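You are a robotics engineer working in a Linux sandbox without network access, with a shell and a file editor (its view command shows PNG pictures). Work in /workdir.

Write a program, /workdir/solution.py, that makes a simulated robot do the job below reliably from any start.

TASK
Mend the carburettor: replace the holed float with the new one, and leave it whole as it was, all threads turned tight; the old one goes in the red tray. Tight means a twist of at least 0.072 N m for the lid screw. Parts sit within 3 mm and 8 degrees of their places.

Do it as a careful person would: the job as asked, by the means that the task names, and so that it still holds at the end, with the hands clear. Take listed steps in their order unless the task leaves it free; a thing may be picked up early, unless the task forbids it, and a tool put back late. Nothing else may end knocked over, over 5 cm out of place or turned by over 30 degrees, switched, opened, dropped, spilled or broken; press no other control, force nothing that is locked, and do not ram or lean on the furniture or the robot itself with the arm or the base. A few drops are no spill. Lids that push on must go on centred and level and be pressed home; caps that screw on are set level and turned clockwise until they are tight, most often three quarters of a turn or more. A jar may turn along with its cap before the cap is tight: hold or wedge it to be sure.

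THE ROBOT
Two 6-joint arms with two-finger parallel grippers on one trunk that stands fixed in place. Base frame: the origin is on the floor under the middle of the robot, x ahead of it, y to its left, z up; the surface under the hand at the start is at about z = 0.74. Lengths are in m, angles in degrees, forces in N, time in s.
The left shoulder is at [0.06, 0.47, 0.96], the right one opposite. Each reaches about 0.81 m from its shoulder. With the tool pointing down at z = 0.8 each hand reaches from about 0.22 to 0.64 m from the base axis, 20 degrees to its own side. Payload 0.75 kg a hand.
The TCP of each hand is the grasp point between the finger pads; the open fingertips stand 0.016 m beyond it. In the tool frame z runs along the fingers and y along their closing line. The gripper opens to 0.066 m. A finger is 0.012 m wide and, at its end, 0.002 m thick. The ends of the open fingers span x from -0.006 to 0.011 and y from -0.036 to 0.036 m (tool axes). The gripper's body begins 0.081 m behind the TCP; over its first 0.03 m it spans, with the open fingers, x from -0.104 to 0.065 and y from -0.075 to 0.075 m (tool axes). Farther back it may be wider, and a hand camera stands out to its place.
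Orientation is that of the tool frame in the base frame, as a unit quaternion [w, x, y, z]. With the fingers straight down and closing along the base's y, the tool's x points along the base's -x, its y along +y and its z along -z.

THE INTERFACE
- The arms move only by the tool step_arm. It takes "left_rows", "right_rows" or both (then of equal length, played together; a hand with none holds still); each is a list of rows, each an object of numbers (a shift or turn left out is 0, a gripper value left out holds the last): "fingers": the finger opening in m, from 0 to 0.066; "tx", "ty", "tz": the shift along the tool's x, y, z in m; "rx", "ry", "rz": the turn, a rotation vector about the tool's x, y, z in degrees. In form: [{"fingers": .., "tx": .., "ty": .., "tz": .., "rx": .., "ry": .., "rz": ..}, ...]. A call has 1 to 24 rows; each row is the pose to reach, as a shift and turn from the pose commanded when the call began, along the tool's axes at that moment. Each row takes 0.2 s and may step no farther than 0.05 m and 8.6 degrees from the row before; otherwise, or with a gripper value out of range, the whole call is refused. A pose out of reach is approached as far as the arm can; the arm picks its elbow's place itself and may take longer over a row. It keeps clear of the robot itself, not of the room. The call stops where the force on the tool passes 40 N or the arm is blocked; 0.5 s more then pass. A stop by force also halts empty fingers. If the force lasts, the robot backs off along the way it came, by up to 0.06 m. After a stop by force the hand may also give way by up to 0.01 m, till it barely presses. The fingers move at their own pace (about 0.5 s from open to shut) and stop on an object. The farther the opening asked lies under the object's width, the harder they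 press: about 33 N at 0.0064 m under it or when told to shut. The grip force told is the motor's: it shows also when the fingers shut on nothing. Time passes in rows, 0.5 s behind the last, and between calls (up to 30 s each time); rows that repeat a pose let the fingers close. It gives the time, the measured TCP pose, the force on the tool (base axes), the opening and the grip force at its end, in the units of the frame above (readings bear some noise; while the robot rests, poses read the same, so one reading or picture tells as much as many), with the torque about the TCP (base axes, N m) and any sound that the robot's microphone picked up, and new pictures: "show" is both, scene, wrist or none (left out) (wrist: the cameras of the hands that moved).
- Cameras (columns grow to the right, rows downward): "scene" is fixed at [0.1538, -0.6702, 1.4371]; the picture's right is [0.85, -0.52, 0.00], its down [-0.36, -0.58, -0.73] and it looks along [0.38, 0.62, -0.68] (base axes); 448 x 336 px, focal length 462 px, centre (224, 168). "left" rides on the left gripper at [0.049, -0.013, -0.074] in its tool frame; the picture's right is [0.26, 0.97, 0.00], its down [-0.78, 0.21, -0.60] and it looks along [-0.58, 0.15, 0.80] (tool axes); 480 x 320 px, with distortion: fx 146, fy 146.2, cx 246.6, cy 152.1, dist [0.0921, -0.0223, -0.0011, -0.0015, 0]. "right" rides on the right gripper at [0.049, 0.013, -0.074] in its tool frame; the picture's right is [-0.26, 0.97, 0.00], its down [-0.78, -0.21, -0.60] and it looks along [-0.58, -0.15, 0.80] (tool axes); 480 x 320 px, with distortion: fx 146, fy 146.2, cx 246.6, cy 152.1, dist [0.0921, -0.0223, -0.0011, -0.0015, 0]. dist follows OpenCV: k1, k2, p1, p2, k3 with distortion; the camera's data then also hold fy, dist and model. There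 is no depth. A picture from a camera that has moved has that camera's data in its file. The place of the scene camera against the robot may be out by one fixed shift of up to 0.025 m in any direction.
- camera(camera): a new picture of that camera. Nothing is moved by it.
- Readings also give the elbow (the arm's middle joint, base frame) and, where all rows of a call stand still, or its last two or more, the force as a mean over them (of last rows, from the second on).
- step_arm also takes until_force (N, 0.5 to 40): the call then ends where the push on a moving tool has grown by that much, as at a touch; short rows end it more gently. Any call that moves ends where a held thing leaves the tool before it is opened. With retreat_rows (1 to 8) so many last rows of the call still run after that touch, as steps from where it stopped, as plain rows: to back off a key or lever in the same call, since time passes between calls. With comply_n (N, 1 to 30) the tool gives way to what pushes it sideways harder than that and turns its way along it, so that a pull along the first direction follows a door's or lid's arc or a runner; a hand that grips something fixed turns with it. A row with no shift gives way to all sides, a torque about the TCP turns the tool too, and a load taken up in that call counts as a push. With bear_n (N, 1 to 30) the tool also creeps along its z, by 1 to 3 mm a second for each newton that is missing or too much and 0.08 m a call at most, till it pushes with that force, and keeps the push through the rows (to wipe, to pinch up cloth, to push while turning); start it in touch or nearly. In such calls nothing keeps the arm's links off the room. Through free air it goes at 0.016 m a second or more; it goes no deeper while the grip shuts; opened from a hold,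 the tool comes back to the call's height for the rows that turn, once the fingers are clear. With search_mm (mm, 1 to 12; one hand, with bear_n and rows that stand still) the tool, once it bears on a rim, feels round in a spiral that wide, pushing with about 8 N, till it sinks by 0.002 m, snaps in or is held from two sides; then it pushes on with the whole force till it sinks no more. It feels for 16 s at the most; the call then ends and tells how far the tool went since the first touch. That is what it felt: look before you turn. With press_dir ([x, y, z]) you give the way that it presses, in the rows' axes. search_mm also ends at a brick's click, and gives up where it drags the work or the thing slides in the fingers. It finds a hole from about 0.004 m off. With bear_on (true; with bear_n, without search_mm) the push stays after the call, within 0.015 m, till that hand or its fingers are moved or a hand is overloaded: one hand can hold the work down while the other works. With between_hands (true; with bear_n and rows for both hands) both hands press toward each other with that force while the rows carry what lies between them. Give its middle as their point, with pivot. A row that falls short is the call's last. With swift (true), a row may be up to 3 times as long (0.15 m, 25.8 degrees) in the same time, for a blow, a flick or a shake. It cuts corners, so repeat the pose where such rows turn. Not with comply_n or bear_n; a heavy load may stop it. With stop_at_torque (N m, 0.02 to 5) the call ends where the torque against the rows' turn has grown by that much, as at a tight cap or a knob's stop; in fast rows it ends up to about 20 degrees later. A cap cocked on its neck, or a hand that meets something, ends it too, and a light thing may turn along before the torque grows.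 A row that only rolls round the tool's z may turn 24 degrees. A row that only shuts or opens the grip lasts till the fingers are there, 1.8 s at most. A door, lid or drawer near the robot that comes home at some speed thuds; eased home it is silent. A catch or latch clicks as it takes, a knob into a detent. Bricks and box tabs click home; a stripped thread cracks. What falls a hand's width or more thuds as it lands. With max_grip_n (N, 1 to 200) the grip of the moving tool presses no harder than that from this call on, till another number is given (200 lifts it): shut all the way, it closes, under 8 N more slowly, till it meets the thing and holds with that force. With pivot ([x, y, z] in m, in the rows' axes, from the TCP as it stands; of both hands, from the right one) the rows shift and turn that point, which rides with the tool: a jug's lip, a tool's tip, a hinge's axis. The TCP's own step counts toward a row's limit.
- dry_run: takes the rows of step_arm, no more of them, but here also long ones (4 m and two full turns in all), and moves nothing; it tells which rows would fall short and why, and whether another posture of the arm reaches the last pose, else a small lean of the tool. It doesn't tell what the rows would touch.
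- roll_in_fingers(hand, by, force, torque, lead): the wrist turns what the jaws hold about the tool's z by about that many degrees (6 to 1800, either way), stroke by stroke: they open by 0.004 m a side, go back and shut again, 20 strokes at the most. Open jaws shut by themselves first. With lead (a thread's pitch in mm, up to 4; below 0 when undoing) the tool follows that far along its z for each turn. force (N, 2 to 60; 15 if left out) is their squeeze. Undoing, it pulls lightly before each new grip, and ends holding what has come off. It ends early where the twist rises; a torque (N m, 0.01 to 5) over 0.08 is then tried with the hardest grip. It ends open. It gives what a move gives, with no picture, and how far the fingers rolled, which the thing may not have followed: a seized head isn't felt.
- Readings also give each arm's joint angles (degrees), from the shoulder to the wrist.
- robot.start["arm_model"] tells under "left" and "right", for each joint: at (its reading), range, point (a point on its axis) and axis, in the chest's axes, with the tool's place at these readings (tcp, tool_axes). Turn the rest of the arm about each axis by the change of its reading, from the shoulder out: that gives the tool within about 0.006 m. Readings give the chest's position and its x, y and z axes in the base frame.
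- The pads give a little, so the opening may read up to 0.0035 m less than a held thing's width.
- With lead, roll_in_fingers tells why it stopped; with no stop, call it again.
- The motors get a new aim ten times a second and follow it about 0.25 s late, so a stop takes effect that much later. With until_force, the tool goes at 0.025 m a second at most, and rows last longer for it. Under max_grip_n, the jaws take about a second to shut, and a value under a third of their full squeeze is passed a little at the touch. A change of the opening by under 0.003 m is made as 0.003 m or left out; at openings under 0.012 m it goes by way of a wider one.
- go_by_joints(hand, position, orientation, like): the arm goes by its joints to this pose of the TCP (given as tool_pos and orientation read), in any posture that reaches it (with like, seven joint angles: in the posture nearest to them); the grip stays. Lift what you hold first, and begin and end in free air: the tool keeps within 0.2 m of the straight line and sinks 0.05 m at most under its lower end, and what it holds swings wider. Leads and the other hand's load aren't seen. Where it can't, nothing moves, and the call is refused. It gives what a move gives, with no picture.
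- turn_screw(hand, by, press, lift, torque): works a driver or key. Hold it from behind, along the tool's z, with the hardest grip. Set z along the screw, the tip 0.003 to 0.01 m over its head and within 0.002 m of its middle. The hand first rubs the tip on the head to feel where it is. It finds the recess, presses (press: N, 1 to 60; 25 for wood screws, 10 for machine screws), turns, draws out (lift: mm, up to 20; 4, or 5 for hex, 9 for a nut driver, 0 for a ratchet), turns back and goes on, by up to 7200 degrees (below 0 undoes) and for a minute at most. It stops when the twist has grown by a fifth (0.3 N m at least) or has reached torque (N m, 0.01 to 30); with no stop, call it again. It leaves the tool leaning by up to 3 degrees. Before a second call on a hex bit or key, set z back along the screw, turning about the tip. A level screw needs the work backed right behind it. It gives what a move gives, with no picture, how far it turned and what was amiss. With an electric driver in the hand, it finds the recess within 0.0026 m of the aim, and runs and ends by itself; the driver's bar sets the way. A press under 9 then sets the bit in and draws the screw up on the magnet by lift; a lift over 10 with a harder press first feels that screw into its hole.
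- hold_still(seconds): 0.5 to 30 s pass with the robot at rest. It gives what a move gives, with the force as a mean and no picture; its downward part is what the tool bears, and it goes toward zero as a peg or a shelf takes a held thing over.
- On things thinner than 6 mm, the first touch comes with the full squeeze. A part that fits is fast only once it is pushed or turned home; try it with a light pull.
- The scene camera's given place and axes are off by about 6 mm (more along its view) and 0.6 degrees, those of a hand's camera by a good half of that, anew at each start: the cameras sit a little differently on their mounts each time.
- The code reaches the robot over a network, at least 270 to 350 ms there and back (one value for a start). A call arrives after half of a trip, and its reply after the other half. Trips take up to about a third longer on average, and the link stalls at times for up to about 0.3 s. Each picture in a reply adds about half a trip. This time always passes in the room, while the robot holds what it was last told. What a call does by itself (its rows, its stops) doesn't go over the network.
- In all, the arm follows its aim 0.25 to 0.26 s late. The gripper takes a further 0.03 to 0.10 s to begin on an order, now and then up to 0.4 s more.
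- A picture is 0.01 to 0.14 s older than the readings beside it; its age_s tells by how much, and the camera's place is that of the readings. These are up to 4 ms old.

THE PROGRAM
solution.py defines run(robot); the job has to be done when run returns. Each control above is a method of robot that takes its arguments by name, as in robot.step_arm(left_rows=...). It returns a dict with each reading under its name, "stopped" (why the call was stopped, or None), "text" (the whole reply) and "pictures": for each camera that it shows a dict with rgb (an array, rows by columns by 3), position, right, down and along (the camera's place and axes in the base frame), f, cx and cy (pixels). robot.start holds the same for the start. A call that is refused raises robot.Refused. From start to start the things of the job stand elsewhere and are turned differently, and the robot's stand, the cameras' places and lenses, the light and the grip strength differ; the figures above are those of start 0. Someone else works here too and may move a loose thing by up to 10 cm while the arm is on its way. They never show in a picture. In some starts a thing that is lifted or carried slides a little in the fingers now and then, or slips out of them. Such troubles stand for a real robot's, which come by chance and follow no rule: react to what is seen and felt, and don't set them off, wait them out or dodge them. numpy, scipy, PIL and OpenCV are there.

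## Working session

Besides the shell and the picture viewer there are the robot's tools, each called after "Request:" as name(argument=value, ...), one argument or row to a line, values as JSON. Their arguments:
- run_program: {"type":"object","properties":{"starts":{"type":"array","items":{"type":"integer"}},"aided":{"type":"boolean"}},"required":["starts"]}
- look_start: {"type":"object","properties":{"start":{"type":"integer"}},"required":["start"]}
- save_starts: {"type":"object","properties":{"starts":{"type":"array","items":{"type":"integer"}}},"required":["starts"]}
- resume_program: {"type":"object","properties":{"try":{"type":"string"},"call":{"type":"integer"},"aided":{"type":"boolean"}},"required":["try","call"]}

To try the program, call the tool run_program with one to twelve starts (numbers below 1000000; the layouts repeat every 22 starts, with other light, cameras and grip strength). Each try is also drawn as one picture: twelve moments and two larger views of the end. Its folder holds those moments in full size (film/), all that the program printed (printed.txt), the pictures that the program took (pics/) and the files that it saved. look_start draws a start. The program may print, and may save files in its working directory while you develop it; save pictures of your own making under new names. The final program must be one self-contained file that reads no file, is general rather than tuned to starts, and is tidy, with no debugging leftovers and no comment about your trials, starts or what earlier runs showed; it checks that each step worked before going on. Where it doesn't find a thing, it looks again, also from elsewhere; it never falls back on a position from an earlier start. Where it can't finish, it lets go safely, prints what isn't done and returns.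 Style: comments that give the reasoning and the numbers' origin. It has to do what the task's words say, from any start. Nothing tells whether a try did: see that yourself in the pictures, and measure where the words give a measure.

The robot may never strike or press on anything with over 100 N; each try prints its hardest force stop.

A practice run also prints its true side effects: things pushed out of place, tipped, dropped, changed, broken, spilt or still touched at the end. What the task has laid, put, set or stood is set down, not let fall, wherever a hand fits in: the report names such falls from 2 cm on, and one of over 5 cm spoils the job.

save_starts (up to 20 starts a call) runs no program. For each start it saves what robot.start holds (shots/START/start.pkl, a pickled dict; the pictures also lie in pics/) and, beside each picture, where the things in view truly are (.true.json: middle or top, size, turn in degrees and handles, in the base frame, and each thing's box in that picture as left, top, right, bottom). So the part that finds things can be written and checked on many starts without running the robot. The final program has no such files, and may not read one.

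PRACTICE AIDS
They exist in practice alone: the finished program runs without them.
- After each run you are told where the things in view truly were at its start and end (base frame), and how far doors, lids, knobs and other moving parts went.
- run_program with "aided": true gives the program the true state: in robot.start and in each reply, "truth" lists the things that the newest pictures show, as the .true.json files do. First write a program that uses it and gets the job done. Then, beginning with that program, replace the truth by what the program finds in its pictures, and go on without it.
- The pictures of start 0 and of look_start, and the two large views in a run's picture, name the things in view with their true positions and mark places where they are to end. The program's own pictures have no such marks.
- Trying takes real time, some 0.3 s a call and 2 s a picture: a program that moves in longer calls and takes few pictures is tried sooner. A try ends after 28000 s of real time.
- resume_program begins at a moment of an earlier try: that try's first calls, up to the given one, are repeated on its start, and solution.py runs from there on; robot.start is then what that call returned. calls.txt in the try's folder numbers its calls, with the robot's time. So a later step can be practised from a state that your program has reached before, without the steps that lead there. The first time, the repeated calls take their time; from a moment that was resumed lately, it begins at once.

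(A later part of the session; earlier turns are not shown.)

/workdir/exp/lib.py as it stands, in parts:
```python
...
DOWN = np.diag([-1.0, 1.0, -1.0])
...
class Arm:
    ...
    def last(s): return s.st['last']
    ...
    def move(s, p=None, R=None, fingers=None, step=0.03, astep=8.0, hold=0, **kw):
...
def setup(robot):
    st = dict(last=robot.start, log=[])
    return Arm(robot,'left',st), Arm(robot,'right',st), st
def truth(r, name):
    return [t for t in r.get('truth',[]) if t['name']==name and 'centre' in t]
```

```bash
cd /workdir; mkdir -p src; cat > src/a_geometry.py <<'E'
import cv2
import numpy as np
from scipy.spatial import ConvexHull
from scipy.spatial.transform import Rotation

MM = 0.001


# ------------------------------------------------------------------ geometry

def pose(rot=np.eye(3), at=(0.0, 0.0, 0.0)):
    T = np.eye(4)
    T[:3, :3], T[:3, 3] = rot, at
    return T


def shift(x=0.0, y=0.0, z=0.0):
    return pose(at=(x, y, z))


def turn(axis, degrees):
    """Rotation about "x", "y", "z" or a given direction, as a pose."""
    axis = np.eye(3)["xyz".index(axis)] if isinstance(axis, str) else unit(axis)
    return pose(Rotation.from_rotvec(axis * np.radians(degrees)).as_matrix())


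def small_move(six):
    """Pose from a rotation vector (radians) and a shift."""
    return pose(Rotation.from_rotvec(six[:3]).as_matrix(), six[3:])


def as_six(T):
    return np.r_[Rotation.from_matrix(T[:3, :3]).as_rotvec(), T[:3, 3]]


def inverse(T):
    return pose(T[:3, :3].T, -T[:3, :3].T @ T[:3, 3])


def apply(T, points):
    return np.asarray(points, float) @ T[:3, :3].T + T[:3, 3]


def unit(v):
    v = np.asarray(v, float)
    return v / np.maximum(np.linalg.norm(v, axis=-1, keepdims=True), 1e-12)


def angle_of(T):
    return float(np.degrees(np.linalg.norm(as_six(T)[:3])))


def tilt_of(T):
    """Angle between the z axis of a pose and that of its frame, in degrees."""
    return float(np.degrees(np.arccos(np.clip(T[2, 2], -1, 1))))


def yaw_of(T):
    return float(np.degrees(np.arctan2(T[1, 0] - T[0, 1], T[0, 0] + T[1, 1])))


def wrap(degrees, period=360.0):
    return (degrees + period / 2) % period - period / 2
E
cat > src/b_vision.py <<'E'


# ------------------------------------------------------------------ pictures

# Typical colours as (log red/green, log blue/green). Only differences between
# them are used, so brightness and a camera's colour cast drop out.
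CHROMA = {
    "bench": (-0.17, -0.12), "blue": (-0.25, 0.30), "grey": (0.0, 0.03),
    "brass": (0.20, -0.85), "red": (1.00, -0.10), "wood": (0.17, -0.22),
}


def chroma(rgb):
    logs = np.log(rgb + 10.0)  # the offset keeps the grain of dark pixels small
    return np.stack([logs[..., 0] - logs[..., 1], logs[..., 2] - logs[..., 1]], -1)


class Picture:
    """One picture with its lens, and the camera's place by the readings."""

    def __init__(self, data):
        self.rgb = np.asarray(data["rgb"], np.float32)
        self.focal = np.array([data["f"], data.get("fy", data["f"])], float)
        self.centre = np.array([data["cx"], data["cy"]], float)
        self.dist = np.array(data.get("dist", np.zeros(5)), float)
        self.size = np.array(self.rgb.shape[1::-1])
        u, _, vt = np.linalg.svd(np.stack([data["right"], data["down"], data["along"]], 1))
        self.read = pose(u @ vt, data["position"])

    def project(self, points):
        """Pixels of points given in the camera's frame."""
        depth = np.maximum(points[..., 2], 1e-4)
        x, y = points[..., 0] / depth, points[..., 1] / depth
        k1, k2, p1, p2, k3 = self.dist
        r2 = np.minimum(x * x + y * y, 4.0)  # the lens formula folds back beyond
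        gain = 1 + r2 * (k1 + r2 * (k2 + r2 * k3))
        bent = [x * gain + 2 * p1 * x * y + p2 * (r2 + 2 * x * x),
                y * gain + 2 * p2 * x * y + p1 * (r2 + 2 * y * y)]
        return np.stack(bent, -1) * self.focal + self.centre

    def rays(self, pixels):
        """Directions (with z = 1) of pixels in the camera's frame."""
        pixels = np.asarray(pixels, float)
        rays = np.concatenate([(pixels - self.centre) / self.focal, np.ones(pixels.shape[:-1] + (1,))], -1)
        for _ in range(8):
            rays[..., :2] += 0.9 * (pixels - self.project(rays)) / self.focal
        return rays

    def shows(self, pixels, margin=3):
        return np.all((pixels > margin) & (pixels < self.size - 1 - margin), -1)

    def sample(self, pixels, image=None):
        """Values at a two-dimensional array of pixels."""
        pixels = pixels.astype(np.float32)
        image = self.rgb if image is None else image
        return cv2.remap(image, pixels[..., 0], pixels[..., 1], cv2.INTER_LINEAR,
                         borderMode=cv2.BORDER_REPLICATE)

    def profiles(self, pixels, normals, offsets):
        """Colours across an edge, averaged over three pixels along it."""
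        line = pixels[:, None] + normals[:, None] * offsets[None, :, None]
        along = (normals[:, ::-1] * (1, -1))[:, None]
        return sum(self.sample(line + k * along) for k in (-1, 0, 1)) / 3


class Solid:
    """A convex piece of a thing, in the thing's frame.

    Its colour is a key of CHROMA, or None where it only hides what is behind.
    """

    def __init__(self, points, colour=None, outline=True):
        self.points = np.asarray(points, float) * MM
        self.colour = colour
        self.outline = outline and colour is not None
        self.planes = np.unique(ConvexHull(self.points).equations.round(7), axis=0)

    def depth(self, origin, rays):
        """How far along each ray the solid begins; infinite where it is missed."""
        slope = rays @ self.planes[:, :3].T
        room = -(self.planes[:, :3] @ origin + self.planes[:, 3])
        reach = room / np.where(np.abs(slope) < 1e-12, 1e-12, slope)
        enter = np.where(slope < 0, reach, 0.0).max(1)
        leave = np.where(slope >= 0, reach, np.inf).min(1)
        return np.where(enter < leave, enter, np.inf)


def ring(radius, z, x=0.0, y=0.0, sides=32, phase=0.0):
    a = np.radians(phase) + np.arange(sides) * 2 * np.pi / sides
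    return np.c_[x + radius * np.cos(a), y + radius * np.sin(a), np.full(sides, float(z))]


def drum(radius, low, high, x=0.0, y=0.0, sides=32, phase=0.0):
    return np.vstack([ring(radius, z, x, y, sides, phase) for z in (low, high)])


def box(xs, ys, zs):
    return np.array([(x, y, z) for x in xs for y in ys for z in zs], float)


def first_hits(rays, solids):
    """Index of the solid that each ray meets first, or -1. Solids: (solid, pose in camera)."""
    depths = [solid.depth(inverse(T)[:3, 3], rays @ T[:3, :3]) for solid, T in solids]
    return np.where(np.isfinite(np.min(depths, 0)), np.argmin(depths, 0), -1), np.min(depths, 0)


def silhouette(picture, solid, T, spacing):
    """Samples on the outline of a solid at pose T: corner pairs, shares between them, normals."""
    points = apply(T, solid.points)
    if points[:, 2].min() < 0.005:
        return np.zeros((0, 2), int), np.zeros(0), np.zeros((0, 2))
    flat = points[:, :2] / points[:, 2:]
    hull = ConvexHull(flat).vertices
    pairs = np.c_[hull, np.roll(hull, -1)]
    lengths = np.linalg.norm(flat[pairs[:, 1]] - flat[pairs[:, 0]], axis=1) * picture.focal[0]
    ends = np.cumsum(lengths)
    at = np.linspace(0, ends[-1], int(np.clip(ends[-1] / spacing, 12, 400)), endpoint=False) + 1e-6
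    side = np.searchsorted(ends, at)
    pairs, share = pairs[side], 1 - (ends[side] - at) / lengths[side]
    a, b = points[pairs[:, 0]], points[pairs[:, 1]]
    spot = a + (b - a) * share[:, None]
    along = unit(picture.project(spot + 1e-5 * unit(b - a)) - picture.project(spot))
    return pairs, share, along[:, ::-1] * (1, -1)


def on_solid(solid, pairs, share):
    a, b = solid.points[pairs[:, 0]], solid.points[pairs[:, 1]]
    return a + (b - a) * share[:, None]


def peak_offsets(curves, index, step):
    """Where between the samples the peak at each index lies, by a parabola."""
    rows = np.arange(len(index))
    a, b, c = curves[rows, index - 1], curves[rows, index], curves[rows, index + 1]
    return step * np.clip(0.5 * (a - c) / np.minimum(a - 2 * b + c, -1e-9), -1, 1)


def find_edges(picture, pixels, normals, contrast, reach):
    """Offsets along the normals to where the colour changes by about `contrast`.

    Chroma picks the right edge, since shadows and highlights hardly show in it.
    Blur biases chroma toward the darker side, so the exact place is then taken
    from the plain colours, which blur mixes evenly.
    """
    offsets = np.arange(-reach - 4, reach + 4.01, 0.5)
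    colours = picture.profiles(pixels, normals, offsets)
    size = np.linalg.norm(contrast, axis=1)
    inner = (chroma(colours) * (contrast / size[:, None] ** 2)[:, None]).sum(2)
    inner = cv2.blur(inner, (3, 1))
    drop = np.zeros_like(inner)
    drop[:, 3:-3] = inner[:, :-6] - inner[:, 6:]
    liking = np.where(np.abs(offsets) <= reach, 1 - 0.4 * (offsets / reach) ** 2, 0)
    index = np.argmax(np.maximum(drop, 0) * liking + 1e-9 * liking, 1)
    rows = np.arange(len(index))
    found = drop[rows, index] > 0.22
    step = unit(colours[rows, index - 4] - colours[rows, index + 4])
    mixed = (colours * step[:, None]).sum(2)
    fall = np.zeros_like(mixed)
    fall[:, 2:-2] = mixed[:, :-4] - mixed[:, 4:]
    near = np.abs(offsets[None] - offsets[index][:, None]) <= 1.01
    index = np.argmax(np.where(near, fall, -np.inf), 1)
    return offsets[index] + peak_offsets(fall, index, 0.5), found


def outline_points(picture, solids, count, reach, spacing=3.0):
    """Match the outlines of the first `count` solids with edges in the picture.

    Only stretches count that are in sight and stand against another colour.
    Returns, for each such sample, its solid, corner pair and share, the pixel
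    of the matching edge, the normal there, and whether an edge was found.
    """
    parts = []
    for k, (solid, T) in enumerate(solids[:count]):
        if solid.outline:
            pairs, share, normals = silhouette(picture, solid, T, spacing)
            parts.append((np.full(len(share), k), pairs, share, normals, apply(T, on_solid(solid, pairs, share))))
    owner, pairs, share, normals, points = (np.concatenate(column) for column in zip(*parts))
    pixels = picture.project(points)
    colours = np.array([CHROMA.get(solid.colour, (np.nan, np.nan)) for solid, _ in solids] + [CHROMA["bench"]])
    good = picture.shows(pixels, 5)
    if good.any():
        inside, _ = first_hits(picture.rays(pixels - 0.7 * normals), solids)
        deeper, _ = first_hits(picture.rays(pixels - 2.0 * normals), solids)
        outside, behind = first_hits(picture.rays(pixels + 0.7 * normals), solids)
        farther, _ = first_hits(picture.rays(pixels + 2.5 * normals), solids)
        contrast = colours[owner] - colours[outside]
        good &= (inside == owner) & (behind > points[:, 2] - 0.002) & (np.linalg.norm(contrast, axis=1) > 0.1)
        good &= np.all(colours[deeper] == colours[owner], 1) & np.all(colours[farther] == colours[outside], 1)
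    owner, pairs, share, normals, pixels = (a[good] for a in (owner, pairs, share, normals, pixels))
    if not good.any():
        return owner, pairs, share, pixels, normals, np.zeros(0, bool)
    offsets, found = find_edges(picture, pixels, normals, contrast[good], reach)
    return owner, pairs, share, pixels + normals * offsets[:, None], normals, found
E
cat > tools/core.py <<'E'
import glob,pickle,sys,os
for f in sorted(glob.glob('/workdir/src/*.py')):
    exec(compile(open(f).read(),f,'exec'),globals())
np.set_printoptions(precision=3, suppress=True, linewidth=170)
def load(f): return pickle.load(open(f,'rb'))
def draw(pic,solids,count,sc=4,crop=None,reach=2,gamma=.8):
    im=cv2.resize((255*(pic.rgb[:,:,::-1]/255)**gamma).astype(np.uint8),None,fx=sc,fy=sc,interpolation=cv2.INTER_CUBIC)
    for s,T in solids:
        pr,sh,n=silhouette(pic,s,T,1.5)
        for p in pic.project(apply(T,on_solid(s,pr,sh))): 
            q=np.clip((p+.5)*sc,-9,9999).astype(int); cv2.circle(im,tuple(q),0 if not s.outline else 1,(255,255,255) if not s.outline else (0,0,255),-1)
    if count:
        o,pr,sh,m,n,ok=outline_points(pic,solids,count,reach)
        for p in m[ok]: cv2.circle(im,tuple(((p+.5)*sc).astype(int)),1,(0,255,0),-1)
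    if crop: im=im[crop[1]*sc:crop[3]*sc,crop[0]*sc:crop[2]*sc]
    return im
def grid(ims,cols):
    h=max(i.shape[0] for i in ims);w=max(i.shape[1] for i in ims)
    ims=[np.pad(i,((0,h-i.shape[0]),(0,w-i.shape[1]),(0,0))) for i in ims]
    while len(ims)%cols: ims.append(np.zeros_like(ims[0]))
    return np.vstack([np.hstack(ims[i:i+cols]) for i in range(0,len(ims),cols)])
E
cat > tools/carbfit.py <<'E'
from core import *
from scipy.optimize import least_squares
P0=dict(px0=-35,px1=81,py0=-51.3,py1=60.5,pz=745,bx0=-24.5,bx1=16,by0=-41.5,by1=50.3,br=6.3,bz=749.5,
 lr=23.5,er=7,lz=810,fr=23.5,fer=7,fz=792,cr=22,cz=765,sr=4.4,sz=813,nr=3.6,nz=841.5,bossz=829.5,capx=52,capy=0,capr=14.5,cz0=820,cz1=827,qx0=33,qx1=71,qy0=41.5,qy1=51,qz=804,ped=15)
def diamond(R,r,z0,z1): return np.vstack([drum(R,z0,z1),drum(r,z0,z1,0,31,16),drum(r,z0,z1,0,-31,16)])
def pts(p):
    class A: pass
    a=A(); a.__dict__.update(p)
    L=[(box((a.px0,a.px1),(a.py0,a.py1),(740,a.pz)),'blue',1)]
    L+=[(drum(a.br,a.pz,a.bz,x,y,12),'grey',1) for x in (a.bx0,a.bx1) for y in (a.by0,a.by1)]
    L+=[(diamond(a.lr,a.er,804,a.lz),'grey',1),(diamond(a.fr,a.fer,a.fz,804),'grey',1),(drum(a.cr,a.cz,793),'grey',1),(drum(a.ped,745,766),'blue',0)]
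    L+=[(np.vstack([drum(a.sr,a.lz,a.sz,0,y,16),ring(3,814,0,y,16)]),'brass',1) for y in (-31,31)]
    L+=[(drum(a.nr,a.bossz,a.nz,sides=16),'brass',1),(drum(11.5,809,a.bossz),'grey',0)]
    L+=[(drum(a.capr,a.cz0,a.cz1,a.capx,a.capy),'brass',1),(drum(2.8,826,839,52,0,8),'brass',0),(drum(12.5,785,821,52,0,16),'grey',0)]
    L+=[(box((a.qx0,a.qx1),(a.qy0,a.qy1),(745,a.qz)),'blue',1)]
    def tube(r0,y0,r1,y1): return np.vstack([ring(r,y,52,786,16)[:,[0,2,1]] for r,y in ((r0,y0),(r1,y1))])
    L+=[(tube(15.5,42,15.5,-25),None,0),(tube(15.5,-22,21,-44),None,0),(box((15,45),(-9,9),(770,792)),None,0)]
    return L
def model(p): return [Solid(x,c,bool(o)) for x,c,o in pts(p)]
def finger(w,s):
    tip=[(x,y,17) for x in (-2,9.5) for y in (-1,3)]
    a=tip+[(17,18,-20),(-16,2,-20),(-16,18,-20),(17,2,-20)]
    b=[(17,18,-20),(-16,2,-20),(-16,18,-20),(17,2,-20),(-24,5,-42),(24,5,-42),(-24,45,-42),(26,45,-42),(24,45,-25),(26,4,-25)]
    c=box((-30,26),(4,45),(-42,-80))
    return [Solid((np.array(q,float)+[0,w*500,0])*[1,s,1]) for q in (a,b,c)]
def nominal(h):
    s=1 if h=='right' else -1
    r=np.array([-0.2565*s,0.9665,0]); a=np.array([-0.5765,-0.153*s,0.8026])
    R=np.stack([r,np.cross(a,r),a],1); u,_,v=np.linalg.svd(R)
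    return pose(u@v,np.array([.0486,.0125*s,-.0741]))
MD=load('/workdir/tools/fing1.pkl')[1]
def mount(s,h):
    d=MD[f's{s}{h[0]}']; N=nominal(h); return pose(N[:3,:3]@Rotation.from_rotvec(d[:3]).as_matrix(),N[:3,3]+d[3:])
def scene(M,v,T): return [(s,T) for s in M]+v['fing']
def match(M,v,reach):
    o,pr,sh,m,n,ok=outline_points(v['pic'],scene(M,v,v['T']),len(M),reach)
    v['m']=(o[ok],pr[ok],sh[ok],m[ok],n[ok]); v['n']=len(ok)
def pts3(L,v):
    o,pr,sh,m,n=v['m']; X=np.zeros((len(o),3))
    for k in set(o):
        q=L[k]; i=o==k; X[i]=q[pr[i,0]]+(q[pr[i,1]]-q[pr[i,0]])*sh[i,None]
    return X
def res(X,v,T): return ((v['pic'].project(apply(T,X))-v['m'][3])*v['m'][4]).sum(1)
C=shift(0,0,.79)
def fitview(M,v,reaches):
    for reach in reaches:
        match(M,v,reach); X=pts3([s.points for s in M],v); T0=v['T']
        f=lambda d: np.r_[res(X,v,T0@C@small_move(d)@inverse(C)),d[:3]/.03*reach/3,d[3:]/.01*reach/3]
        d=least_squares(f,np.zeros(6),loss='cauchy',f_scale=max(.5,reach/4),x_scale=[.01]*3+[.001]*3).x
        v['T']=T0@C@small_move(d)@inverse(C)
    r=res(X,v,v['T']); return (abs(r)<1).sum()/v['n'],np.median(abs(r)),v['n']
def coarse(M,v):
    best=None; T0=v['T']
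    for dx in (0,-.012,.012):
        for dy in (0,-.012,.012):
            v['T']=T0@shift(dx,dy); q=fitview(M,v,(12,8,5,3,2))
            if best is None or q[0]>best[0][0]: best=(q,v['T'])
            if q[0]>.75: break
        if best[0][0]>.75: break
    v['T']=best[1]; return best[0]
if __name__=='__main__':
    p=dict(P0); M=model(p); V=[]
    for s,h,c in ((1,'right',(.483,-.09)),(2,'left',(.483,.06)),(6,'right',(.483,-.19)),(12,'right',(.433,-.09))):
        E=np.eye(4)
        for f in sorted(glob.glob(f'/workdir/runs/004_start{s}/carb*.pkl')):
            d=load(f); pic=Picture(d['pic']); Mt=mount(s,h); tool=pic.read@inverse(nominal(h))
            v=dict(name=f'{s}_{f[-6:-4]}',pic=pic,tool=tool,mount=Mt,c=c,h=h,last=d['last'],fing=[(q,inverse(Mt)) for g in (-1,1) for q in finger(.066,g)])
            v['T']=inverse(E@tool@Mt)@shift(*c)
            q=coarse(M,v); print(v['name'],np.round(q,2))
            if q[0]>.55: V.append(v); E=shift(*c)@inverse(v['T'])@inverse(Mt)@inverse(tool)
    names=list(p)
    for it in range(4):
        M=model(p)
        for v in V: fitview(M,v,(2,))
        for gn in range(3):
            L0=[x*MM for x,_,_ in pts(p)]; Ls=[[x*MM for x,_,_ in pts({**p,k:p[k]+.01})] for k in names]
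            n=len(names); H=np.eye(n)/2**2; g=np.array([p[k]-P0[k] for k in names])/2**2; back=[]
            for v in V:
                X=pts3(L0,v); r=res(X,v,v['T']); w=1/(1+(r/.5)**2)/.5**2/3
                A=np.array([(res(pts3(L,v),v,v['T'])-r)/.01 for L in Ls]).T
                B=np.array([(res(X,v,v['T']@C@small_move(e*1e-6)@inverse(C))-r)/1e-6 for e in np.eye(6)]).T
                BB=np.linalg.inv(B.T@(B*w[:,None])); AB=A.T@(B*w[:,None])
                H+=A.T@(A*w[:,None])-AB@BB@AB.T; g+=A.T@(r*w)-AB@BB@(B.T@(r*w)); back.append((BB,AB,B.T@(r*w)))
            dp=-np.linalg.solve(H,g)
            for k,x in zip(names,dp): p[k]+=x
            for v,(BB,AB,b) in zip(V,back): v['T']=v['T']@C@small_move(-BB@(b+AB.T@dp))@inverse(C)
        print({k:round(float(x),2) for k,x in p.items()})
    M=model(p)
    for v in V:
        q=fitview(M,v,(2,)); true=shift(*v['c'])@inverse(v['T'])@inverse(v['mount'])
        print(v['name'],np.round(q,2),(true[:3,3]-v['tool'][:3,3])*1000,np.degrees(Rotation.from_matrix(true[:3,:3]@v['tool'][:3,:3].T).as_rotvec()),v['last'][v['h']+'_joint angles'])
    pickle.dump((p,[{k:x for k,x in v.items() if k not in('pic','fing')} for v in V]),open('carbfit.pkl','wb'))
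    cv2.imwrite('/workdir/view/a.png',grid([draw(v['pic'],scene(M,v,v['T']),len(M),3,(160,30,340,220)) for v in [V[i] for i in (3,5,12,22,41,60)]],3))
E
cd tools; time python3 carbfit.py > carbfit.txt; tail -85 carbfit.txt
```

```text
12_14 [  0.84   0.32 215.  ]
12_15 [  0.83   0.33 178.  ]
12_16 [  0.76   0.37 192.  ]
12_17 [  0.88   0.32 198.  ]
12_18 [  0.89   0.24 164.  ]
{'px0': -36.01, 'px1': 80.61, 'py0': -51.82, 'py1': 61.0, 'pz': 744.52, 'bx0': -25.48, 'bx1': 15.47, 'by0': -41.48, 'by1': 50.83, 'br': 5.92, 'bz': 748.78, 'lr': 23.43, 'er': 6.93, 'lz': 808.63, 'fr': 23.92, 'fer': 6.39, 'fz': 792.54, 'cr': 23.19, 'cz': 765.22, 'sr': 4.16, 'sz': 811.62, 'nr': 3.48, 'nz': 837.66, 'bossz': 828.68, 'capx': 51.96, 'capy': -0.33, 'capr': 14.67, 'cz0': 819.76, 'cz1': 826.48, 'qx0': 32.62, 'qx1': 71.34, 'qy0': 42.18, 'qy1': 51.22, 'qz': 803.71, 'ped': 15.0}
{'px0': -35.98, 'px1': 81.01, 'py0': -51.92, 'py1': 61.15, 'pz': 744.67, 'bx0': -25.46, 'bx1': 15.62, 'by0': -41.48, 'by1': 51.0, 'br': 5.91, 'bz': 748.81, 'lr': 23.47, 'er': 6.98, 'lz': 808.89, 'fr': 23.47, 'fer': 6.61, 'fz': 792.97, 'cr': 23.21, 'cz': 765.37, 'sr': 4.15, 'sz': 811.59, 'nr': 3.54, 'nz': 837.36, 'bossz': 829.04, 'capx': 52.08, 'capy': -0.37, 'capr': 14.74, 'cz0': 820.1, 'cz1': 826.76, 'qx0': 32.77, 'qx1': 71.72, 'qy0': 42.42, 'qy1': 51.39, 'qz': 803.96, 'ped': 15.0}
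{'px0': -35.99, 'px1': 81.03, 'py0': -51.93, 'py1': 61.16, 'pz': 744.7, 'bx0': -25.46, 'bx1': 15.62, 'by0': -41.47, 'by1': 51.03, 'br': 5.91, 'bz': 748.76, 'lr': 23.48, 'er': 7.0, 'lz': 808.92, 'fr': 23.57, 'fer': 6.61, 'fz': 793.07, 'cr': 23.22, 'cz': 765.4, 'sr': 4.14, 'sz': 811.7, 'nr': 3.56, 'nz': 837.24, 'bossz': 829.08, 'capx': 52.1, 'capy': -0.36, 'capr': 14.76, 'cz0': 820.14, 'cz1': 826.79, 'qx0': 32.76, 'qx1': 71.73, 'qy0': 42.46, 'qy1': 51.39, 'qz': 804.04, 'ped': 15.0}
{'px0': -36.01, 'px1': 81.03, 'py0': -51.93, 'py1': 61.19, 'pz': 744.73, 'bx0': -25.48, 'bx1': 15.62, 'by0': -41.48, 'by1': 51.04, 'br': 5.92, 'bz': 748.76, 'lr': 23.48, 'er': 7.0, 'lz': 808.94, 'fr': 23.55, 'fer': 6.63, 'fz': 793.1, 'cr': 23.23, 'cz': 765.42, 'sr': 4.14, 'sz': 811.74, 'nr': 3.56, 'nz': 837.23, 'bossz': 829.12, 'capx': 52.13, 'capy': -0.37, 'capr': 14.76, 'cz0': 820.13, 'cz1': 826.81, 'qx0': 32.76, 'qx1': 71.76, 'qy0': 42.49, 'qy1': 51.41, 'qz': 804.06, 'ped': 15.0}
1_00 [  0.95   0.23 192.  ] [ 1.904  2.977 -0.311] [-2.723 -2.545  2.837] [42.5, 50.2, 0.0, 35.7, 0.0, 94.4, 42.1]
1_01 [  0.95   0.22 219.  ] [ 2.236  2.838 -0.732] [-2.727 -2.385  3.515] [41.9, 50.9, 0.0, 42.9, 0.1, 85.6, 41.7]
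1_02 [  0.92   0.2  228.  ] [ 1.719  2.743 -1.023] [-2.806 -2.416  3.251] [40.6, 57.1, 0.0, 32.4, -0.2, 91.4, 41.1]
1_03 [  0.9    0.26 194.  ] [ 2.301  2.873 -0.389] [-2.591 -2.214  4.015] [42.9, 47.5, 0.0, 52.3, -0.1, 81.2, 42.6]
1_04 [  0.93   0.24 195.  ] [ 1.446  3.369 -0.45 ] [-2.486 -2.755  4.555] [45.6, 40.7, 0.0, 65.6, 0.1, 71.9, 45.6]
1_05 [  0.89   0.21 222.  ] [0.507 7.07  1.709] [-2.609 -2.924  5.505] [50.6, 36.2, 0.0, 81.9, -15.2, 51.4, 59.0]
1_06 [  0.87   0.25 245.  ] [-1.553 13.496  4.473] [-3.083 -2.618  5.566] [55.8, 33.2, 0.0, 92.2, -46.6, 41.5, 88.1]
1_07 [  0.93   0.25 203.  ] [ 2.091  2.99  -0.873] [-2.883 -2.351  3.953] [39.9, 44.5, 0.0, 54.7, 0.4, 79.8, 39.1]
1_08 [  0.95   0.19 224.  ] [ 1.838  3.514 -0.873] [-2.805 -2.413  2.628] [43.8, 60.3, 0.0, 26.4, 0.1, 94.2, 43.6]
1_09 [  0.93   0.23 217.  ] [ 1.198  2.751 -0.63 ] [-2.676 -2.521  3.63 ] [42.2, 52.8, 0.0, 42.4, 0.0, 86.1, 2.4]
1_10 [  0.94   0.18 219.  ] [ 1.272  2.257 -0.57 ] [-2.656 -2.589  3.705] [41.9, 50.2, 0.0, 43.7, 0.1, 85.7, -38.2]
1_11 [  0.91   0.18 192.  ] [ 1.575  2.034 -1.216] [-2.82  -2.393  4.303] [39.4, 45.4, 0.0, 54.9, 0.1, 80.3, -50.7]
1_12 [  0.89   0.25 176.  ] [ 1.599  2.957 -0.097] [-3.74  -1.938  5.239] [36.2, 40.8, 0.0, 69.6, -0.1, 68.2, -54.0]
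1_13 [  0.93   0.15 184.  ] [ 1.648  1.755 -0.939] [-2.807 -2.338  4.096] [39.6, 44.8, 0.0, 54.1, -0.1, 80.3, -90.5]
1_14 [  0.94   0.23 223.  ] [ 2.165  2.545 -0.941] [-2.667 -2.564  3.548] [42.0, 50.5, 0.0, 45.3, 0.1, 85.0, 81.0]
1_15 [  0.91   0.3  207.  ] [ 1.822  3.016 -0.656] [-3.056 -2.806  3.736] [42.0, 50.8, 0.0, 44.1, 0.1, 85.0, 122.0]
1_16 [  0.82   0.26 179.  ] [ 1.524  2.795 -0.788] [-2.677 -3.046  3.429] [43.2, 55.8, 0.0, 33.8, 0.1, 90.4, 133.2]
1_17 [  0.9    0.24 217.  ] [ 1.823  3.126 -0.708] [-2.63  -2.426  3.615] [42.5, 52.0, 0.0, 43.7, 0.1, 85.1, 42.8]
1_18 [  0.93   0.17 189.  ] [-0.103  1.889 -2.579] [-2.162 -2.64   2.42 ] [40.5, 64.3, 0.0, 13.2, 5.3, 108.1, 41.8]
2_00 [  0.91   0.23 175.  ] [-0.771  2.597  0.064] [-0.095  1.408 -0.256] [45.1, 61.4, 0.0, 14.0, -0.2, 105.0, 44.7]
2_01 [  0.94   0.18 204.  ] [0.26  2.922 0.039] [-0.414  1.659 -0.165] [44.0, 61.9, 0.0, 23.8, 0.2, 95.0, 44.0]
2_02 [  0.93   0.19 208.  ] [-0.719  3.162 -0.12 ] [-0.387  1.491 -0.27 ] [43.6, 66.0, 0.0, 13.4, 0.1, 100.5, 43.5]
2_03 [  0.94   0.15 187.  ] [-0.156  2.328  0.417] [-0.341  1.658  0.177] [45.0, 54.3, 0.0, 39.6, 0.0, 87.1, 45.1]
2_04 [  0.92   0.25 181.  ] [0.306 2.228 0.282] [-0.148  1.878  0.533] [47.7, 46.0, 0.0, 55.7, -0.1, 76.8, 48.0]
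2_05 [  0.88   0.33 189.  ] [ 0.34   4.282 -0.279] [-0.246  2.108  0.916] [52.7, 40.2, 0.0, 74.2, -14.8, 55.6, 60.4]
2_06 [  0.93   0.22 222.  ] [ 2.746  6.107 -2.018] [0.289 1.487 1.91 ] [57.6, 36.8, 0.0, 85.0, -43.8, 45.0, 86.2]
2_07 [  0.94   0.2  185.  ] [-0.181  2.213 -0.9  ] [0.188 1.647 0.031] [48.1, 62.6, 0.0, 17.0, -3.8, 96.0, 47.2]
2_08 [  0.93   0.22 208.  ] [-0.065  2.523  0.208] [-0.677  1.588  0.116] [41.8, 52.1, 0.0, 43.5, 0.4, 85.2, 41.6]
2_09 [  0.97   0.17 221.  ] [0.234 2.367 0.005] [-0.256  1.801  0.012] [44.1, 62.1, 0.0, 24.5, 0.1, 94.6, 84.3]
2_10 [  0.93   0.19 191.  ] [ 0.513  2.662 -0.117] [-0.318  1.911 -0.024] [44.1, 61.0, 0.0, 23.9, 0.0, 95.3, 124.3]
2_11 [  0.93   0.17 180.  ] [ 0.164  2.965 -0.318] [-0.251  1.949 -0.142] [44.5, 63.8, 0.0, 15.8, 0.0, 99.5, 127.2]
2_12 [  0.96   0.16 181.  ] [ 0.272  3.077 -0.468] [-0.331  2.029 -0.108] [44.8, 66.0, 0.0, 12.6, 0.0, 100.4, 128.1]
2_13 [  0.94   0.16 179.  ] [-0.019  3.047 -0.261] [-0.291  1.903 -0.176] [44.9, 66.2, 0.0, 12.4, 0.0, 100.4, 132.4]
2_14 [  0.95   0.2  211.  ] [ 0.464  3.125 -0.313] [-0.633  1.74   0.032] [44.8, 61.3, 0.0, 26.0, -0.1, 93.6, 4.9]
2_15 [  0.85   0.29 202.  ] [ 0.175  2.903 -0.994] [-0.691  1.642 -0.121] [44.1, 60.6, 0.0, 24.7, -0.1, 95.2, -36.1]
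2_16 [  0.9    0.32 180.  ] [ 0.461  2.62  -0.006] [-0.583  1.796 -0.194] [42.6, 52.9, 0.0, 39.6, 0.2, 87.2, -47.6]
2_17 [  0.93   0.18 198.  ] [-0.116  2.626  0.121] [-0.388  1.539 -0.078] [43.6, 58.9, 0.0, 25.5, -0.2, 94.7, 43.8]
2_18 [  0.92   0.19 196.  ] [-0.673  2.957  0.455] [-0.379  1.417 -0.251] [43.6, 64.5, 0.0, 14.8, 1.4, 101.3, 43.8]
6_00 [  0.92   0.25 175.  ] [-1.27   4.356  2.247] [ 0.046 -1.267  1.568] [34.0, 32.4, 0.0, 68.1, -0.1, 80.5, 33.6]
6_01 [  0.95   0.2  204.  ] [-1.262  4.23   1.936] [ 0.197 -1.13   1.591] [33.3, 35.5, 0.0, 71.0, -0.1, 72.9, 33.5]
6_02 [  0.9    0.19 216.  ] [-1.32   4.09   1.404] [ 0.077 -1.153  1.626] [32.1, 38.5, 0.0, 67.7, 0.2, 74.4, 32.2]
6_03 [  0.91   0.22 184.  ] [-1.312  4.805  2.569] [ 0.141 -0.938  1.701] [34.3, 33.0, 0.0, 78.3, 0.0, 69.3, 33.7]
6_04 [  0.9    0.27 189.  ] [-2.167  5.116  1.984] [ 0.242 -1.464  2.063] [37.1, 28.3, 0.0, 88.0, -0.1, 62.1, 37.2]
6_05 [  0.91   0.17 204.  ] [-3.183  7.459  2.032] [ 0.204 -1.203  2.473] [41.9, 25.1, 0.0, 103.2, -16.3, 39.9, 53.6]
6_06 [  0.88   0.18 218.  ] [-6.59 10.01  1.46] [-0.188 -0.573  2.553] [47.2, 22.5, 0.0, 112.8, -56.8, 30.6, 93.8]
6_07 [  0.91   0.23 194.  ] [-0.927  3.743  1.537] [ 0.184 -1.031  1.734] [30.5, 32.1, 0.0, 77.0, 0.0, 70.6, 30.3]
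6_08 [  0.92   0.28 205.  ] [-1.34   5.142  1.943] [-0.083 -1.042  1.516] [36.1, 38.5, 0.0, 67.6, -0.1, 74.5, 36.1]
6_09 [  0.92   0.24 211.  ] [-1.806  3.671  2.138] [ 0.339 -1.286  1.744] [34.1, 37.7, 0.0, 70.1, 0.0, 73.4, -5.6]
6_10 [  0.94   0.15 213.  ] [-1.131  2.729  1.738] [ 0.484 -1.286  1.841] [33.3, 34.3, 0.0, 72.8, -0.1, 72.2, -46.9]
6_11 [  0.93   0.17 180.  ] [-0.651  2.884  1.369] [ 0.202 -1.318  1.948] [30.9, 32.7, 0.0, 78.1, -0.1, 69.8, -59.2]
6_12 [  0.95   0.17 170.  ] [-0.783  2.514  2.198] [-0.388 -1.178  2.116] [26.4, 30.9, 0.0, 88.0, 0.1, 59.5, -63.7]
6_13 [  0.95   0.18 188.  ] [0.059 2.154 1.723] [ 0.361 -1.032  1.742] [30.7, 32.3, 0.0, 77.5, -0.2, 70.4, -99.3]
6_14 [  0.93   0.23 205.  ] [-1.093  4.831  1.539] [ 0.112 -1.13   1.551] [33.4, 35.2, 0.0, 72.4, 0.2, 72.7, 72.3]
6_15 [  0.87   0.26 182.  ] [-0.292  5.433  1.496] [-0.079 -1.131  1.845] [33.4, 35.2, 0.0, 72.4, 0.0, 71.7, 113.6]
6_16 [  0.85   0.25 162.  ] [-0.375  5.063  2.056] [ 0.245 -1.226  1.885] [35.3, 37.2, 0.0, 68.9, 0.1, 74.5, 125.1]
6_17 [  0.92   0.22 212.  ] [-1.47   4.628  2.055] [ 0.093 -1.108  1.661] [34.0, 36.9, 0.0, 71.2, 0.1, 72.5, 34.1]
6_18 [  0.93   0.19 175.  ] [-1.481  3.378  0.305] [ 0.436 -1.524  1.545] [29.6, 48.5, 0.0, 48.4, 9.7, 99.7, 29.5]
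12_00 [  0.91   0.19 175.  ] [ 3.924 -5.854 -1.861] [-1.271  2.176  0.992] [45.8, 38.7, 0.0, 57.6, 0.1, 84.7, 45.9]
12_01 [  0.93   0.2  202.  ] [ 3.947 -6.249 -2.291] [-1.316  2.297  0.888] [45.6, 40.7, 0.0, 61.5, 0.0, 77.2, 45.7]
12_02 [  0.93   0.19 230.  ] [ 3.574 -5.837 -1.519] [-1.274  2.377  0.949] [43.7, 44.3, 0.0, 56.9, 0.1, 79.5, 43.9]
12_03 [  0.93   0.16 182.  ] [ 3.713 -6.929 -1.635] [-1.174  2.409  0.833] [46.8, 38.8, 0.0, 68.1, -0.1, 73.9, 46.3]
12_04 [  0.9    0.27 183.  ] [ 3.43  -7.001 -1.8  ] [-1.607  1.981  0.865] [49.8, 33.8, 0.0, 78.2, -0.1, 66.1, 49.8]
12_05 [  0.87   0.23 193.  ] [ 5.554 -9.775 -3.807] [-2.186  1.502  0.353] [55.5, 31.2, 0.0, 91.2, -16.7, 48.6, 65.8]
12_06 [  0.92   0.21 231.  ] [  9.392 -11.44   -3.1  ] [-2.783  0.499 -0.79 ] [61.4, 29.3, 0.0, 99.6, -49.1, 42.0, 96.4]
12_07 [  0.95   0.18 198.  ] [ 2.738 -6.258 -1.632] [-1.186  2.164  0.817] [43.3, 36.4, 0.0, 69.7, 0.6, 73.6, 42.8]
12_08 [  0.92   0.23 225.  ] [ 4.079 -6.169 -1.936] [-1.358  2.218  0.937] [47.4, 46.0, 0.0, 53.6, 0.0, 81.0, 47.2]
12_09 [  0.93   0.16 214.  ] [ 3.238 -6.534 -2.095] [-1.069  2.128  0.843] [45.9, 42.5, 0.0, 61.3, -0.3, 77.3, 6.3]
12_10 [  0.95   0.16 209.  ] [ 2.984 -6.078 -2.131] [-1.003  2.016  0.897] [45.5, 40.0, 0.0, 62.9, 0.1, 76.5, -34.8]
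12_11 [  0.94   0.19 181.  ] [ 2.726 -6.476 -1.888] [-0.823  2.095  0.953] [43.0, 36.3, 0.0, 71.2, 0.1, 72.8, -46.8]
12_12 [  0.88   0.23 167.  ] [ 2.371 -5.399 -1.004] [-1.911  2.223  0.789] [39.7, 33.3, 0.0, 83.5, -0.3, 61.5, -50.3]
12_13 [  0.97   0.22 180.  ] [ 2.556 -6.694 -2.064] [-0.714  2.228  0.834] [43.2, 35.9, 0.0, 70.0, 0.0, 73.2, -87.0]
12_14 [  0.89   0.26 211.  ] [ 3.466 -6.444 -1.631] [-1.271  2.264  0.992] [45.4, 40.7, 0.0, 63.7, 0.1, 76.4, 84.6]
12_15 [  0.87   0.25 174.  ] [ 3.67  -6.813 -1.786] [-1.075  2.32   1.05 ] [45.6, 40.9, 0.0, 62.3, 0.1, 77.0, 125.6]
12_16 [  0.86   0.25 187.  ] [ 4.266 -6.36  -2.188] [-1.383  2.522  0.794] [47.1, 44.2, 0.0, 56.1, 0.1, 79.5, 137.1]
12_17 [  0.94   0.2  206.  ] [ 3.957 -6.415 -2.284] [-1.205  2.407  0.946] [46.2, 42.3, 0.0, 61.6, -0.1, 77.1, 46.1]
12_18 [  0.89   0.21 170.  ] [ 3.458 -6.239  0.063] [-0.307  1.997  1.523] [40.6, 55.0, 0.0, 35.9, 13.3, 103.3, 41.7]
real	0m28.299s
user	0m27.537s
sys	0m0.486s
```

View /workdir/view/a.png

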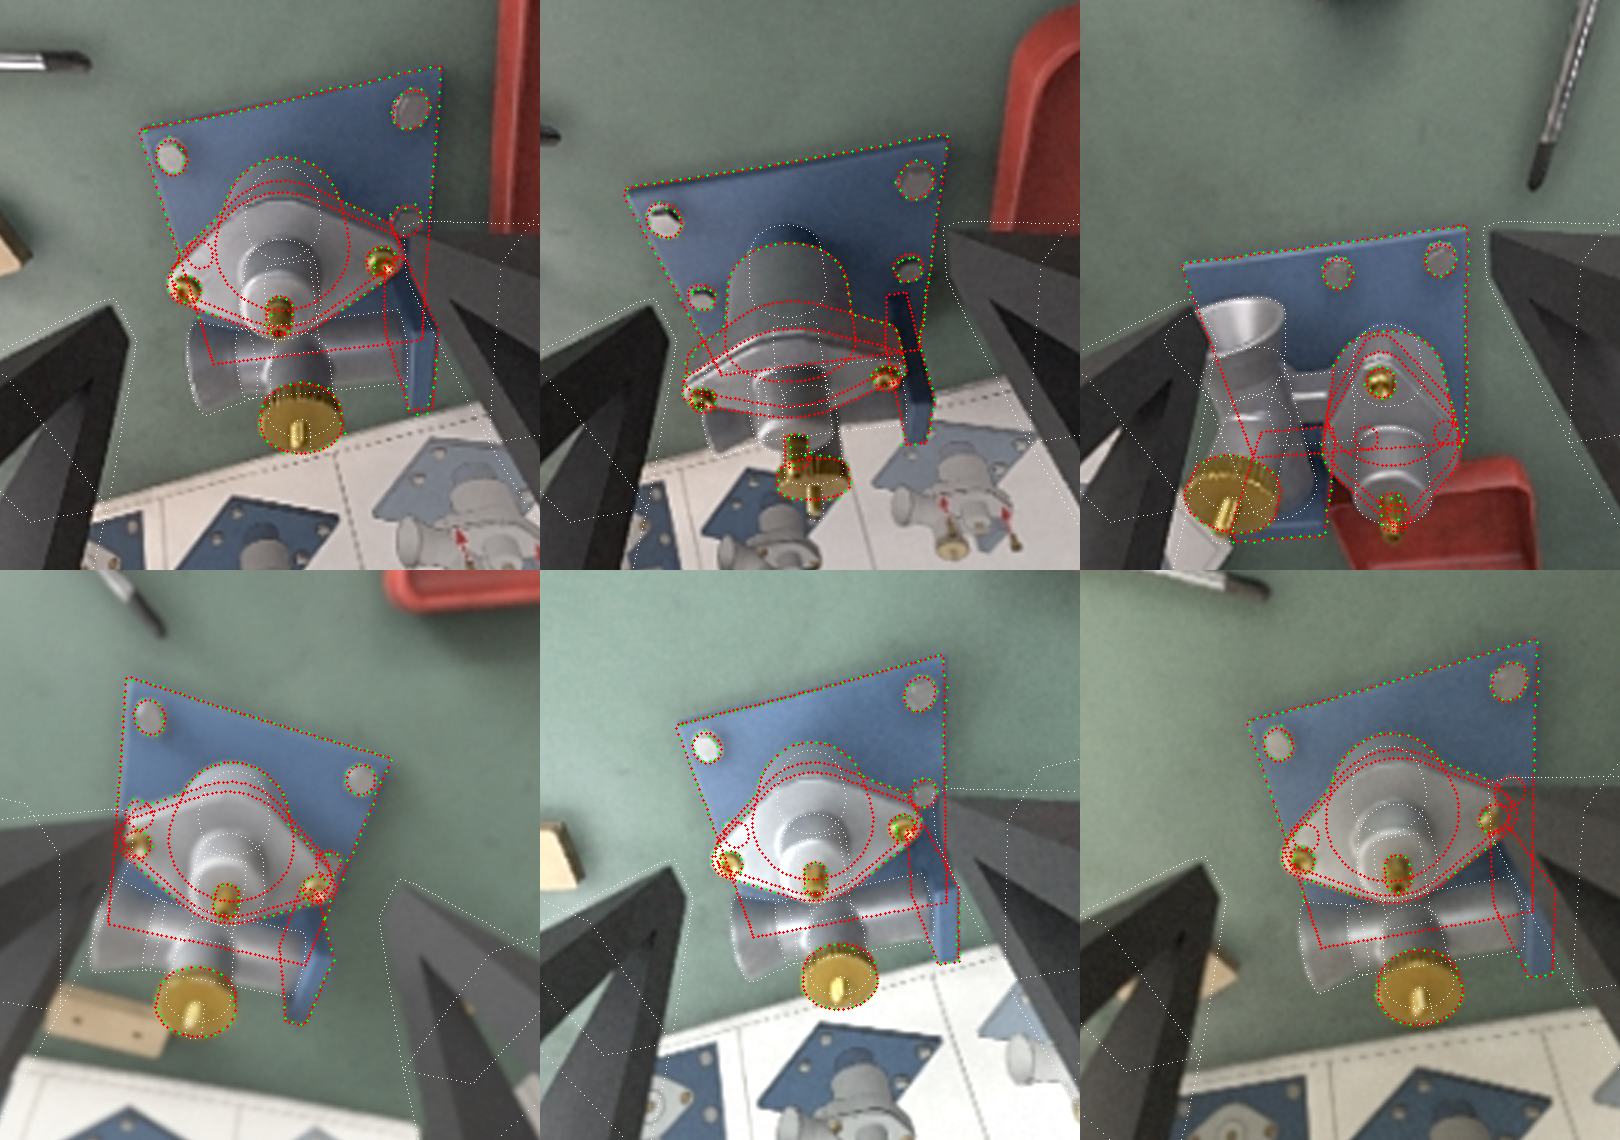

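```bash
cd /workdir; cat > exp/e3.py <<'E'
def run(robot):
    L,R,st = setup(robot)
    c = np.array(truth(robot.start,'float chamber lid')[0]['centre']); c[2]=0
    A=R
    L.move([0.30,0.25,1.0],DOWN)
    A.move(c+[0,0,0.89],DOWN); A.move(c+[0,0,0.89],DOWN,hold=2)
    p0,R0=A.pose()
    def show(tag):
        p,Rm=A.pose(); print(tag,((R0.T@(p-p0))*1000).round(2),Rot.from_matrix(R0.T@Rm).as_rotvec(degrees=True).round(2),A.last['right_ft_force'],round(A.last['time'],1))
    for ax in ('tx','ty','tz'):
        s=0
        for d in [1]*6+[-1]*12+[1]*6:
            s+=d; A.rows([{ax:d*0.001}]); show(f'{ax} {s}')
    for k in range(3):
        A.rows([{}]*5); show('still')
    # shaken arrival
    rng=np.random.default_rng(0); tot=np.zeros(3)
    for k in range(12):
        d=rng.uniform(-3,3,3).round(1)-tot*.5; tot+=d
        rows=[]
        for i,a in enumerate([4,-3,2.5,-2,1.5,-1,.5,0]):
            v=d+a*np.array([1,0.3,0.6]); rows.append(dict(tx=v[0]/1e3,ty=v[1]/1e3,tz=v[2]/1e3,rx=a*.2,ry=a*.3))
        A.rows(rows); show(f'shake {tot}')
    for k in range(12):
        d=rng.uniform(-3,3,3).round(1)-tot*.5; tot+=d
        rows=[]
        for i,a in enumerate([10,10,5,0,0]):
            v=d+a*np.array([0,0,-1]); rows.append(dict(tx=v[0]/1e3,ty=v[1]/1e3,tz=v[2]/1e3))
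        A.rows(rows); show(f'above {tot}')
    print(A.last['text'])
E
cat exp/lib.py exp/e3.py > solution.py
```

```text
(no output)
```

Request:
run_program(
  starts=[0],
  aided=true,
)

```text
start 0: the program ran to its end; ended at 136 s after 102 calls; force stops 0; side effects: none; picture: runs/005_start0/film.png
truly, at the start (base frame, m): new float middle [0.333, -0.094, 0.766], turned -22.0 degrees; float chamber lid middle [0.433, -0.14, 0.821], turned -90.0 degrees; lid screw middle [0.433, -0.171, 0.806], turned -90.0 degrees; red tray top [0.479, 0.005, 0.744], turned -81.0 degrees; red tray middle [0.479, 0.005, 0.751], turned 99.0 degrees; cross screwdriver middle [0.312, -0.281, 0.755], turned 67.0 degrees; screw block middle [0.494, -0.257, 0.746], turned -110.0 degrees; carburettor leaflet middle [0.652, -0.156, 0.873], turned -89.0 degrees; finned head middle [0.348, -0.5, 0.755], turned -90.0 degrees; new barrel middle [0.506, -0.515, 0.778], turned -90.0 degrees
truly, at the end (base frame, m): new float middle [0.333, -0.094, 0.766], turned -22.0 degrees; float chamber lid middle [0.433, -0.14, 0.821], turned -90.0 degrees; lid screw middle [0.433, -0.109, 0.806], turned -90.0 degrees; lid screw middle [0.433, -0.171, 0.806], turned -90.0 degrees; red tray top [0.479, 0.005, 0.744], turned -81.0 degrees; screw block middle [0.494, -0.257, 0.746], turned -110.0 degrees; red tray middle [0.479, 0.005, 0.751], turned 99.0 degrees; carburettor leaflet middle [0.652, -0.156, 0.873], turned -89.0 degrees; cross screwdriver middle [0.312, -0.281, 0.755], turned 67.0 degrees; finned head middle [0.348, -0.5, 0.755], turned -90.0 degrees; new barrel middle [0.506, -0.515, 0.778], turned -90.0 degrees
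98] [0.   0.12 0.23] [-4.4, -2.8, -0.6] 99.2
shake [-1.3406  0.2625 -2.6719] [1.7  4.51 1.58] [ 0.11  0.11 -0.  ] [0.1, -0.4, -1.8] 101.6
shake [-2.9703  1.1313 -0.4359] [-1.2   5.4   0.38] [-0.34 -0.23  0.  ] [-3.4, -4.0, -0.2] 104.0
shake [-0.7852 -0.1344  2.782 ] [0.5  3.72 4.89] [-0.    0.11 -0.  ] [-2.4, -2.7, -0.5] 106.3
shake [2.5074 1.0328 2.291 ] [3.2  3.53 7.29] [0.11 0.34 0.34] [-0.6, 0.1, -1.0] 108.7
shake [ 2.3537 -0.1836 -1.0545] [3.4  3.33 6.79] [0.11 0.34 0.34] [2.6, 2.5, -2.1] 111.2
shake [ 2.4769  0.1082 -1.6272] [3.2  3.53 6.39] [0.11 0.34 0.34] [4.1, 2.7, -1.5] 113.6
above [1.1384 2.3541 1.7864] [0.5  5.91 3.08] [-0.46 -0.23  0.34] [0.9, 1.2, 0.7] 115.4
above [-0.3308  1.5771 -0.2068] [-0.4   7.    0.17] [-0.46 -0.23  0.34] [1.6, 1.8, 1.8] 117.2
above [ 0.4346 -0.2115 -0.8034] [1.   5.41 2.18] [-0.23 -0.11  0.34] [6.0, 4.9, 1.8] 119.0
above [ 2.5173 -1.7057  0.2983] [3.3  3.6  0.89] [-0.46 -0.34  0.34] [4.7, 3.5, 1.3] 120.8
above [-1.2413  1.1471  1.8491] [-0.6   6.79 -1.83] [-0.69 -0.57  0.34] [-0.5, -0.4, 2.9] 122.6
above [-2.2207  2.8736 -1.6754] [-2.8   8.98 -5.54] [-0.69 -0.57  0.23] [0.7, 2.0, 2.1] 124.4
above [-2.1103 -0.6632 -1.1377] [-1.4   6.99 -2.03] [-0.57 -0.34  0.23] [3.7, 3.2, 1.5] 126.2
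above [ 0.7448 -1.9316 -3.2689] [1.2  4.2  0.58] [-0.34 -0.11  0.23] [4.4, 4.0, 0.0] 128.1
above [-0.2276 -2.7658 -4.1344] [ 1.8   3.9  -0.82] [-0.23 -0.11  0.23] [2.4, 2.6, 0.8] 129.9
above [ 0.3862 -2.5829 -1.0672] [ 1.    4.3  -0.12] [-0.46 -0.34  0.23] [3.2, 2.9, 1.7] 131.8
above [-1.6069  1.4085 -1.3336] [-2.    6.98 -5.03] [-0.8  -0.69  0.23] [-0.4, 0.8, 2.3] 133.6
above [-3.2034  1.5043  1.9332] [-3.1   7.99 -1.93] [-0.69 -0.57  0.23] [-0.6, 0.0, 1.9] 135.4
time: 135.4
left_tool_pos: [0.2987, 0.2478, 0.9984]
left_orientation: [-0.001, 0.0, 1.0, -0.002]
left_ft_force: [4.0, -4.7, 0.8]
left_wrist_torque: [0.1, 0.03, 0.04]
left_gripper_width: 0.0659
left_grasp_force: 0.1
left_joint angles: [42.8, -4.9, 0.0, 107.6, 0.3, 77.3, 42.7]
left_elbow: [0.085, 0.447, 1.2639]
right_tool_pos: [0.4369, -0.133, 0.8925]
right_orientation: [0.005, 0.002, 1.0, 0.004]
right_ft_force: [-0.6, 0.0, 1.9]
right_wrist_torque: [-0.07, 0.04, -0.02]
right_gripper_width: 0.0659
right_grasp_force: 0.0
right_joint angles: [41.8, 33.5, 0.0, 73.0, 0.0, 72.8, 41.9]
right_elbow: [0.2199, -0.3271, 1.1769]
right joints allow a turn about the tool's z of: [130.0, -210.0]
chest position: [0.0, -0.0001, 0.96]
chest axes: [[1.0, 0.0, 0.0], [0.0, 1.0, 0.0], [0.0, 0.0, 1.0]]
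```

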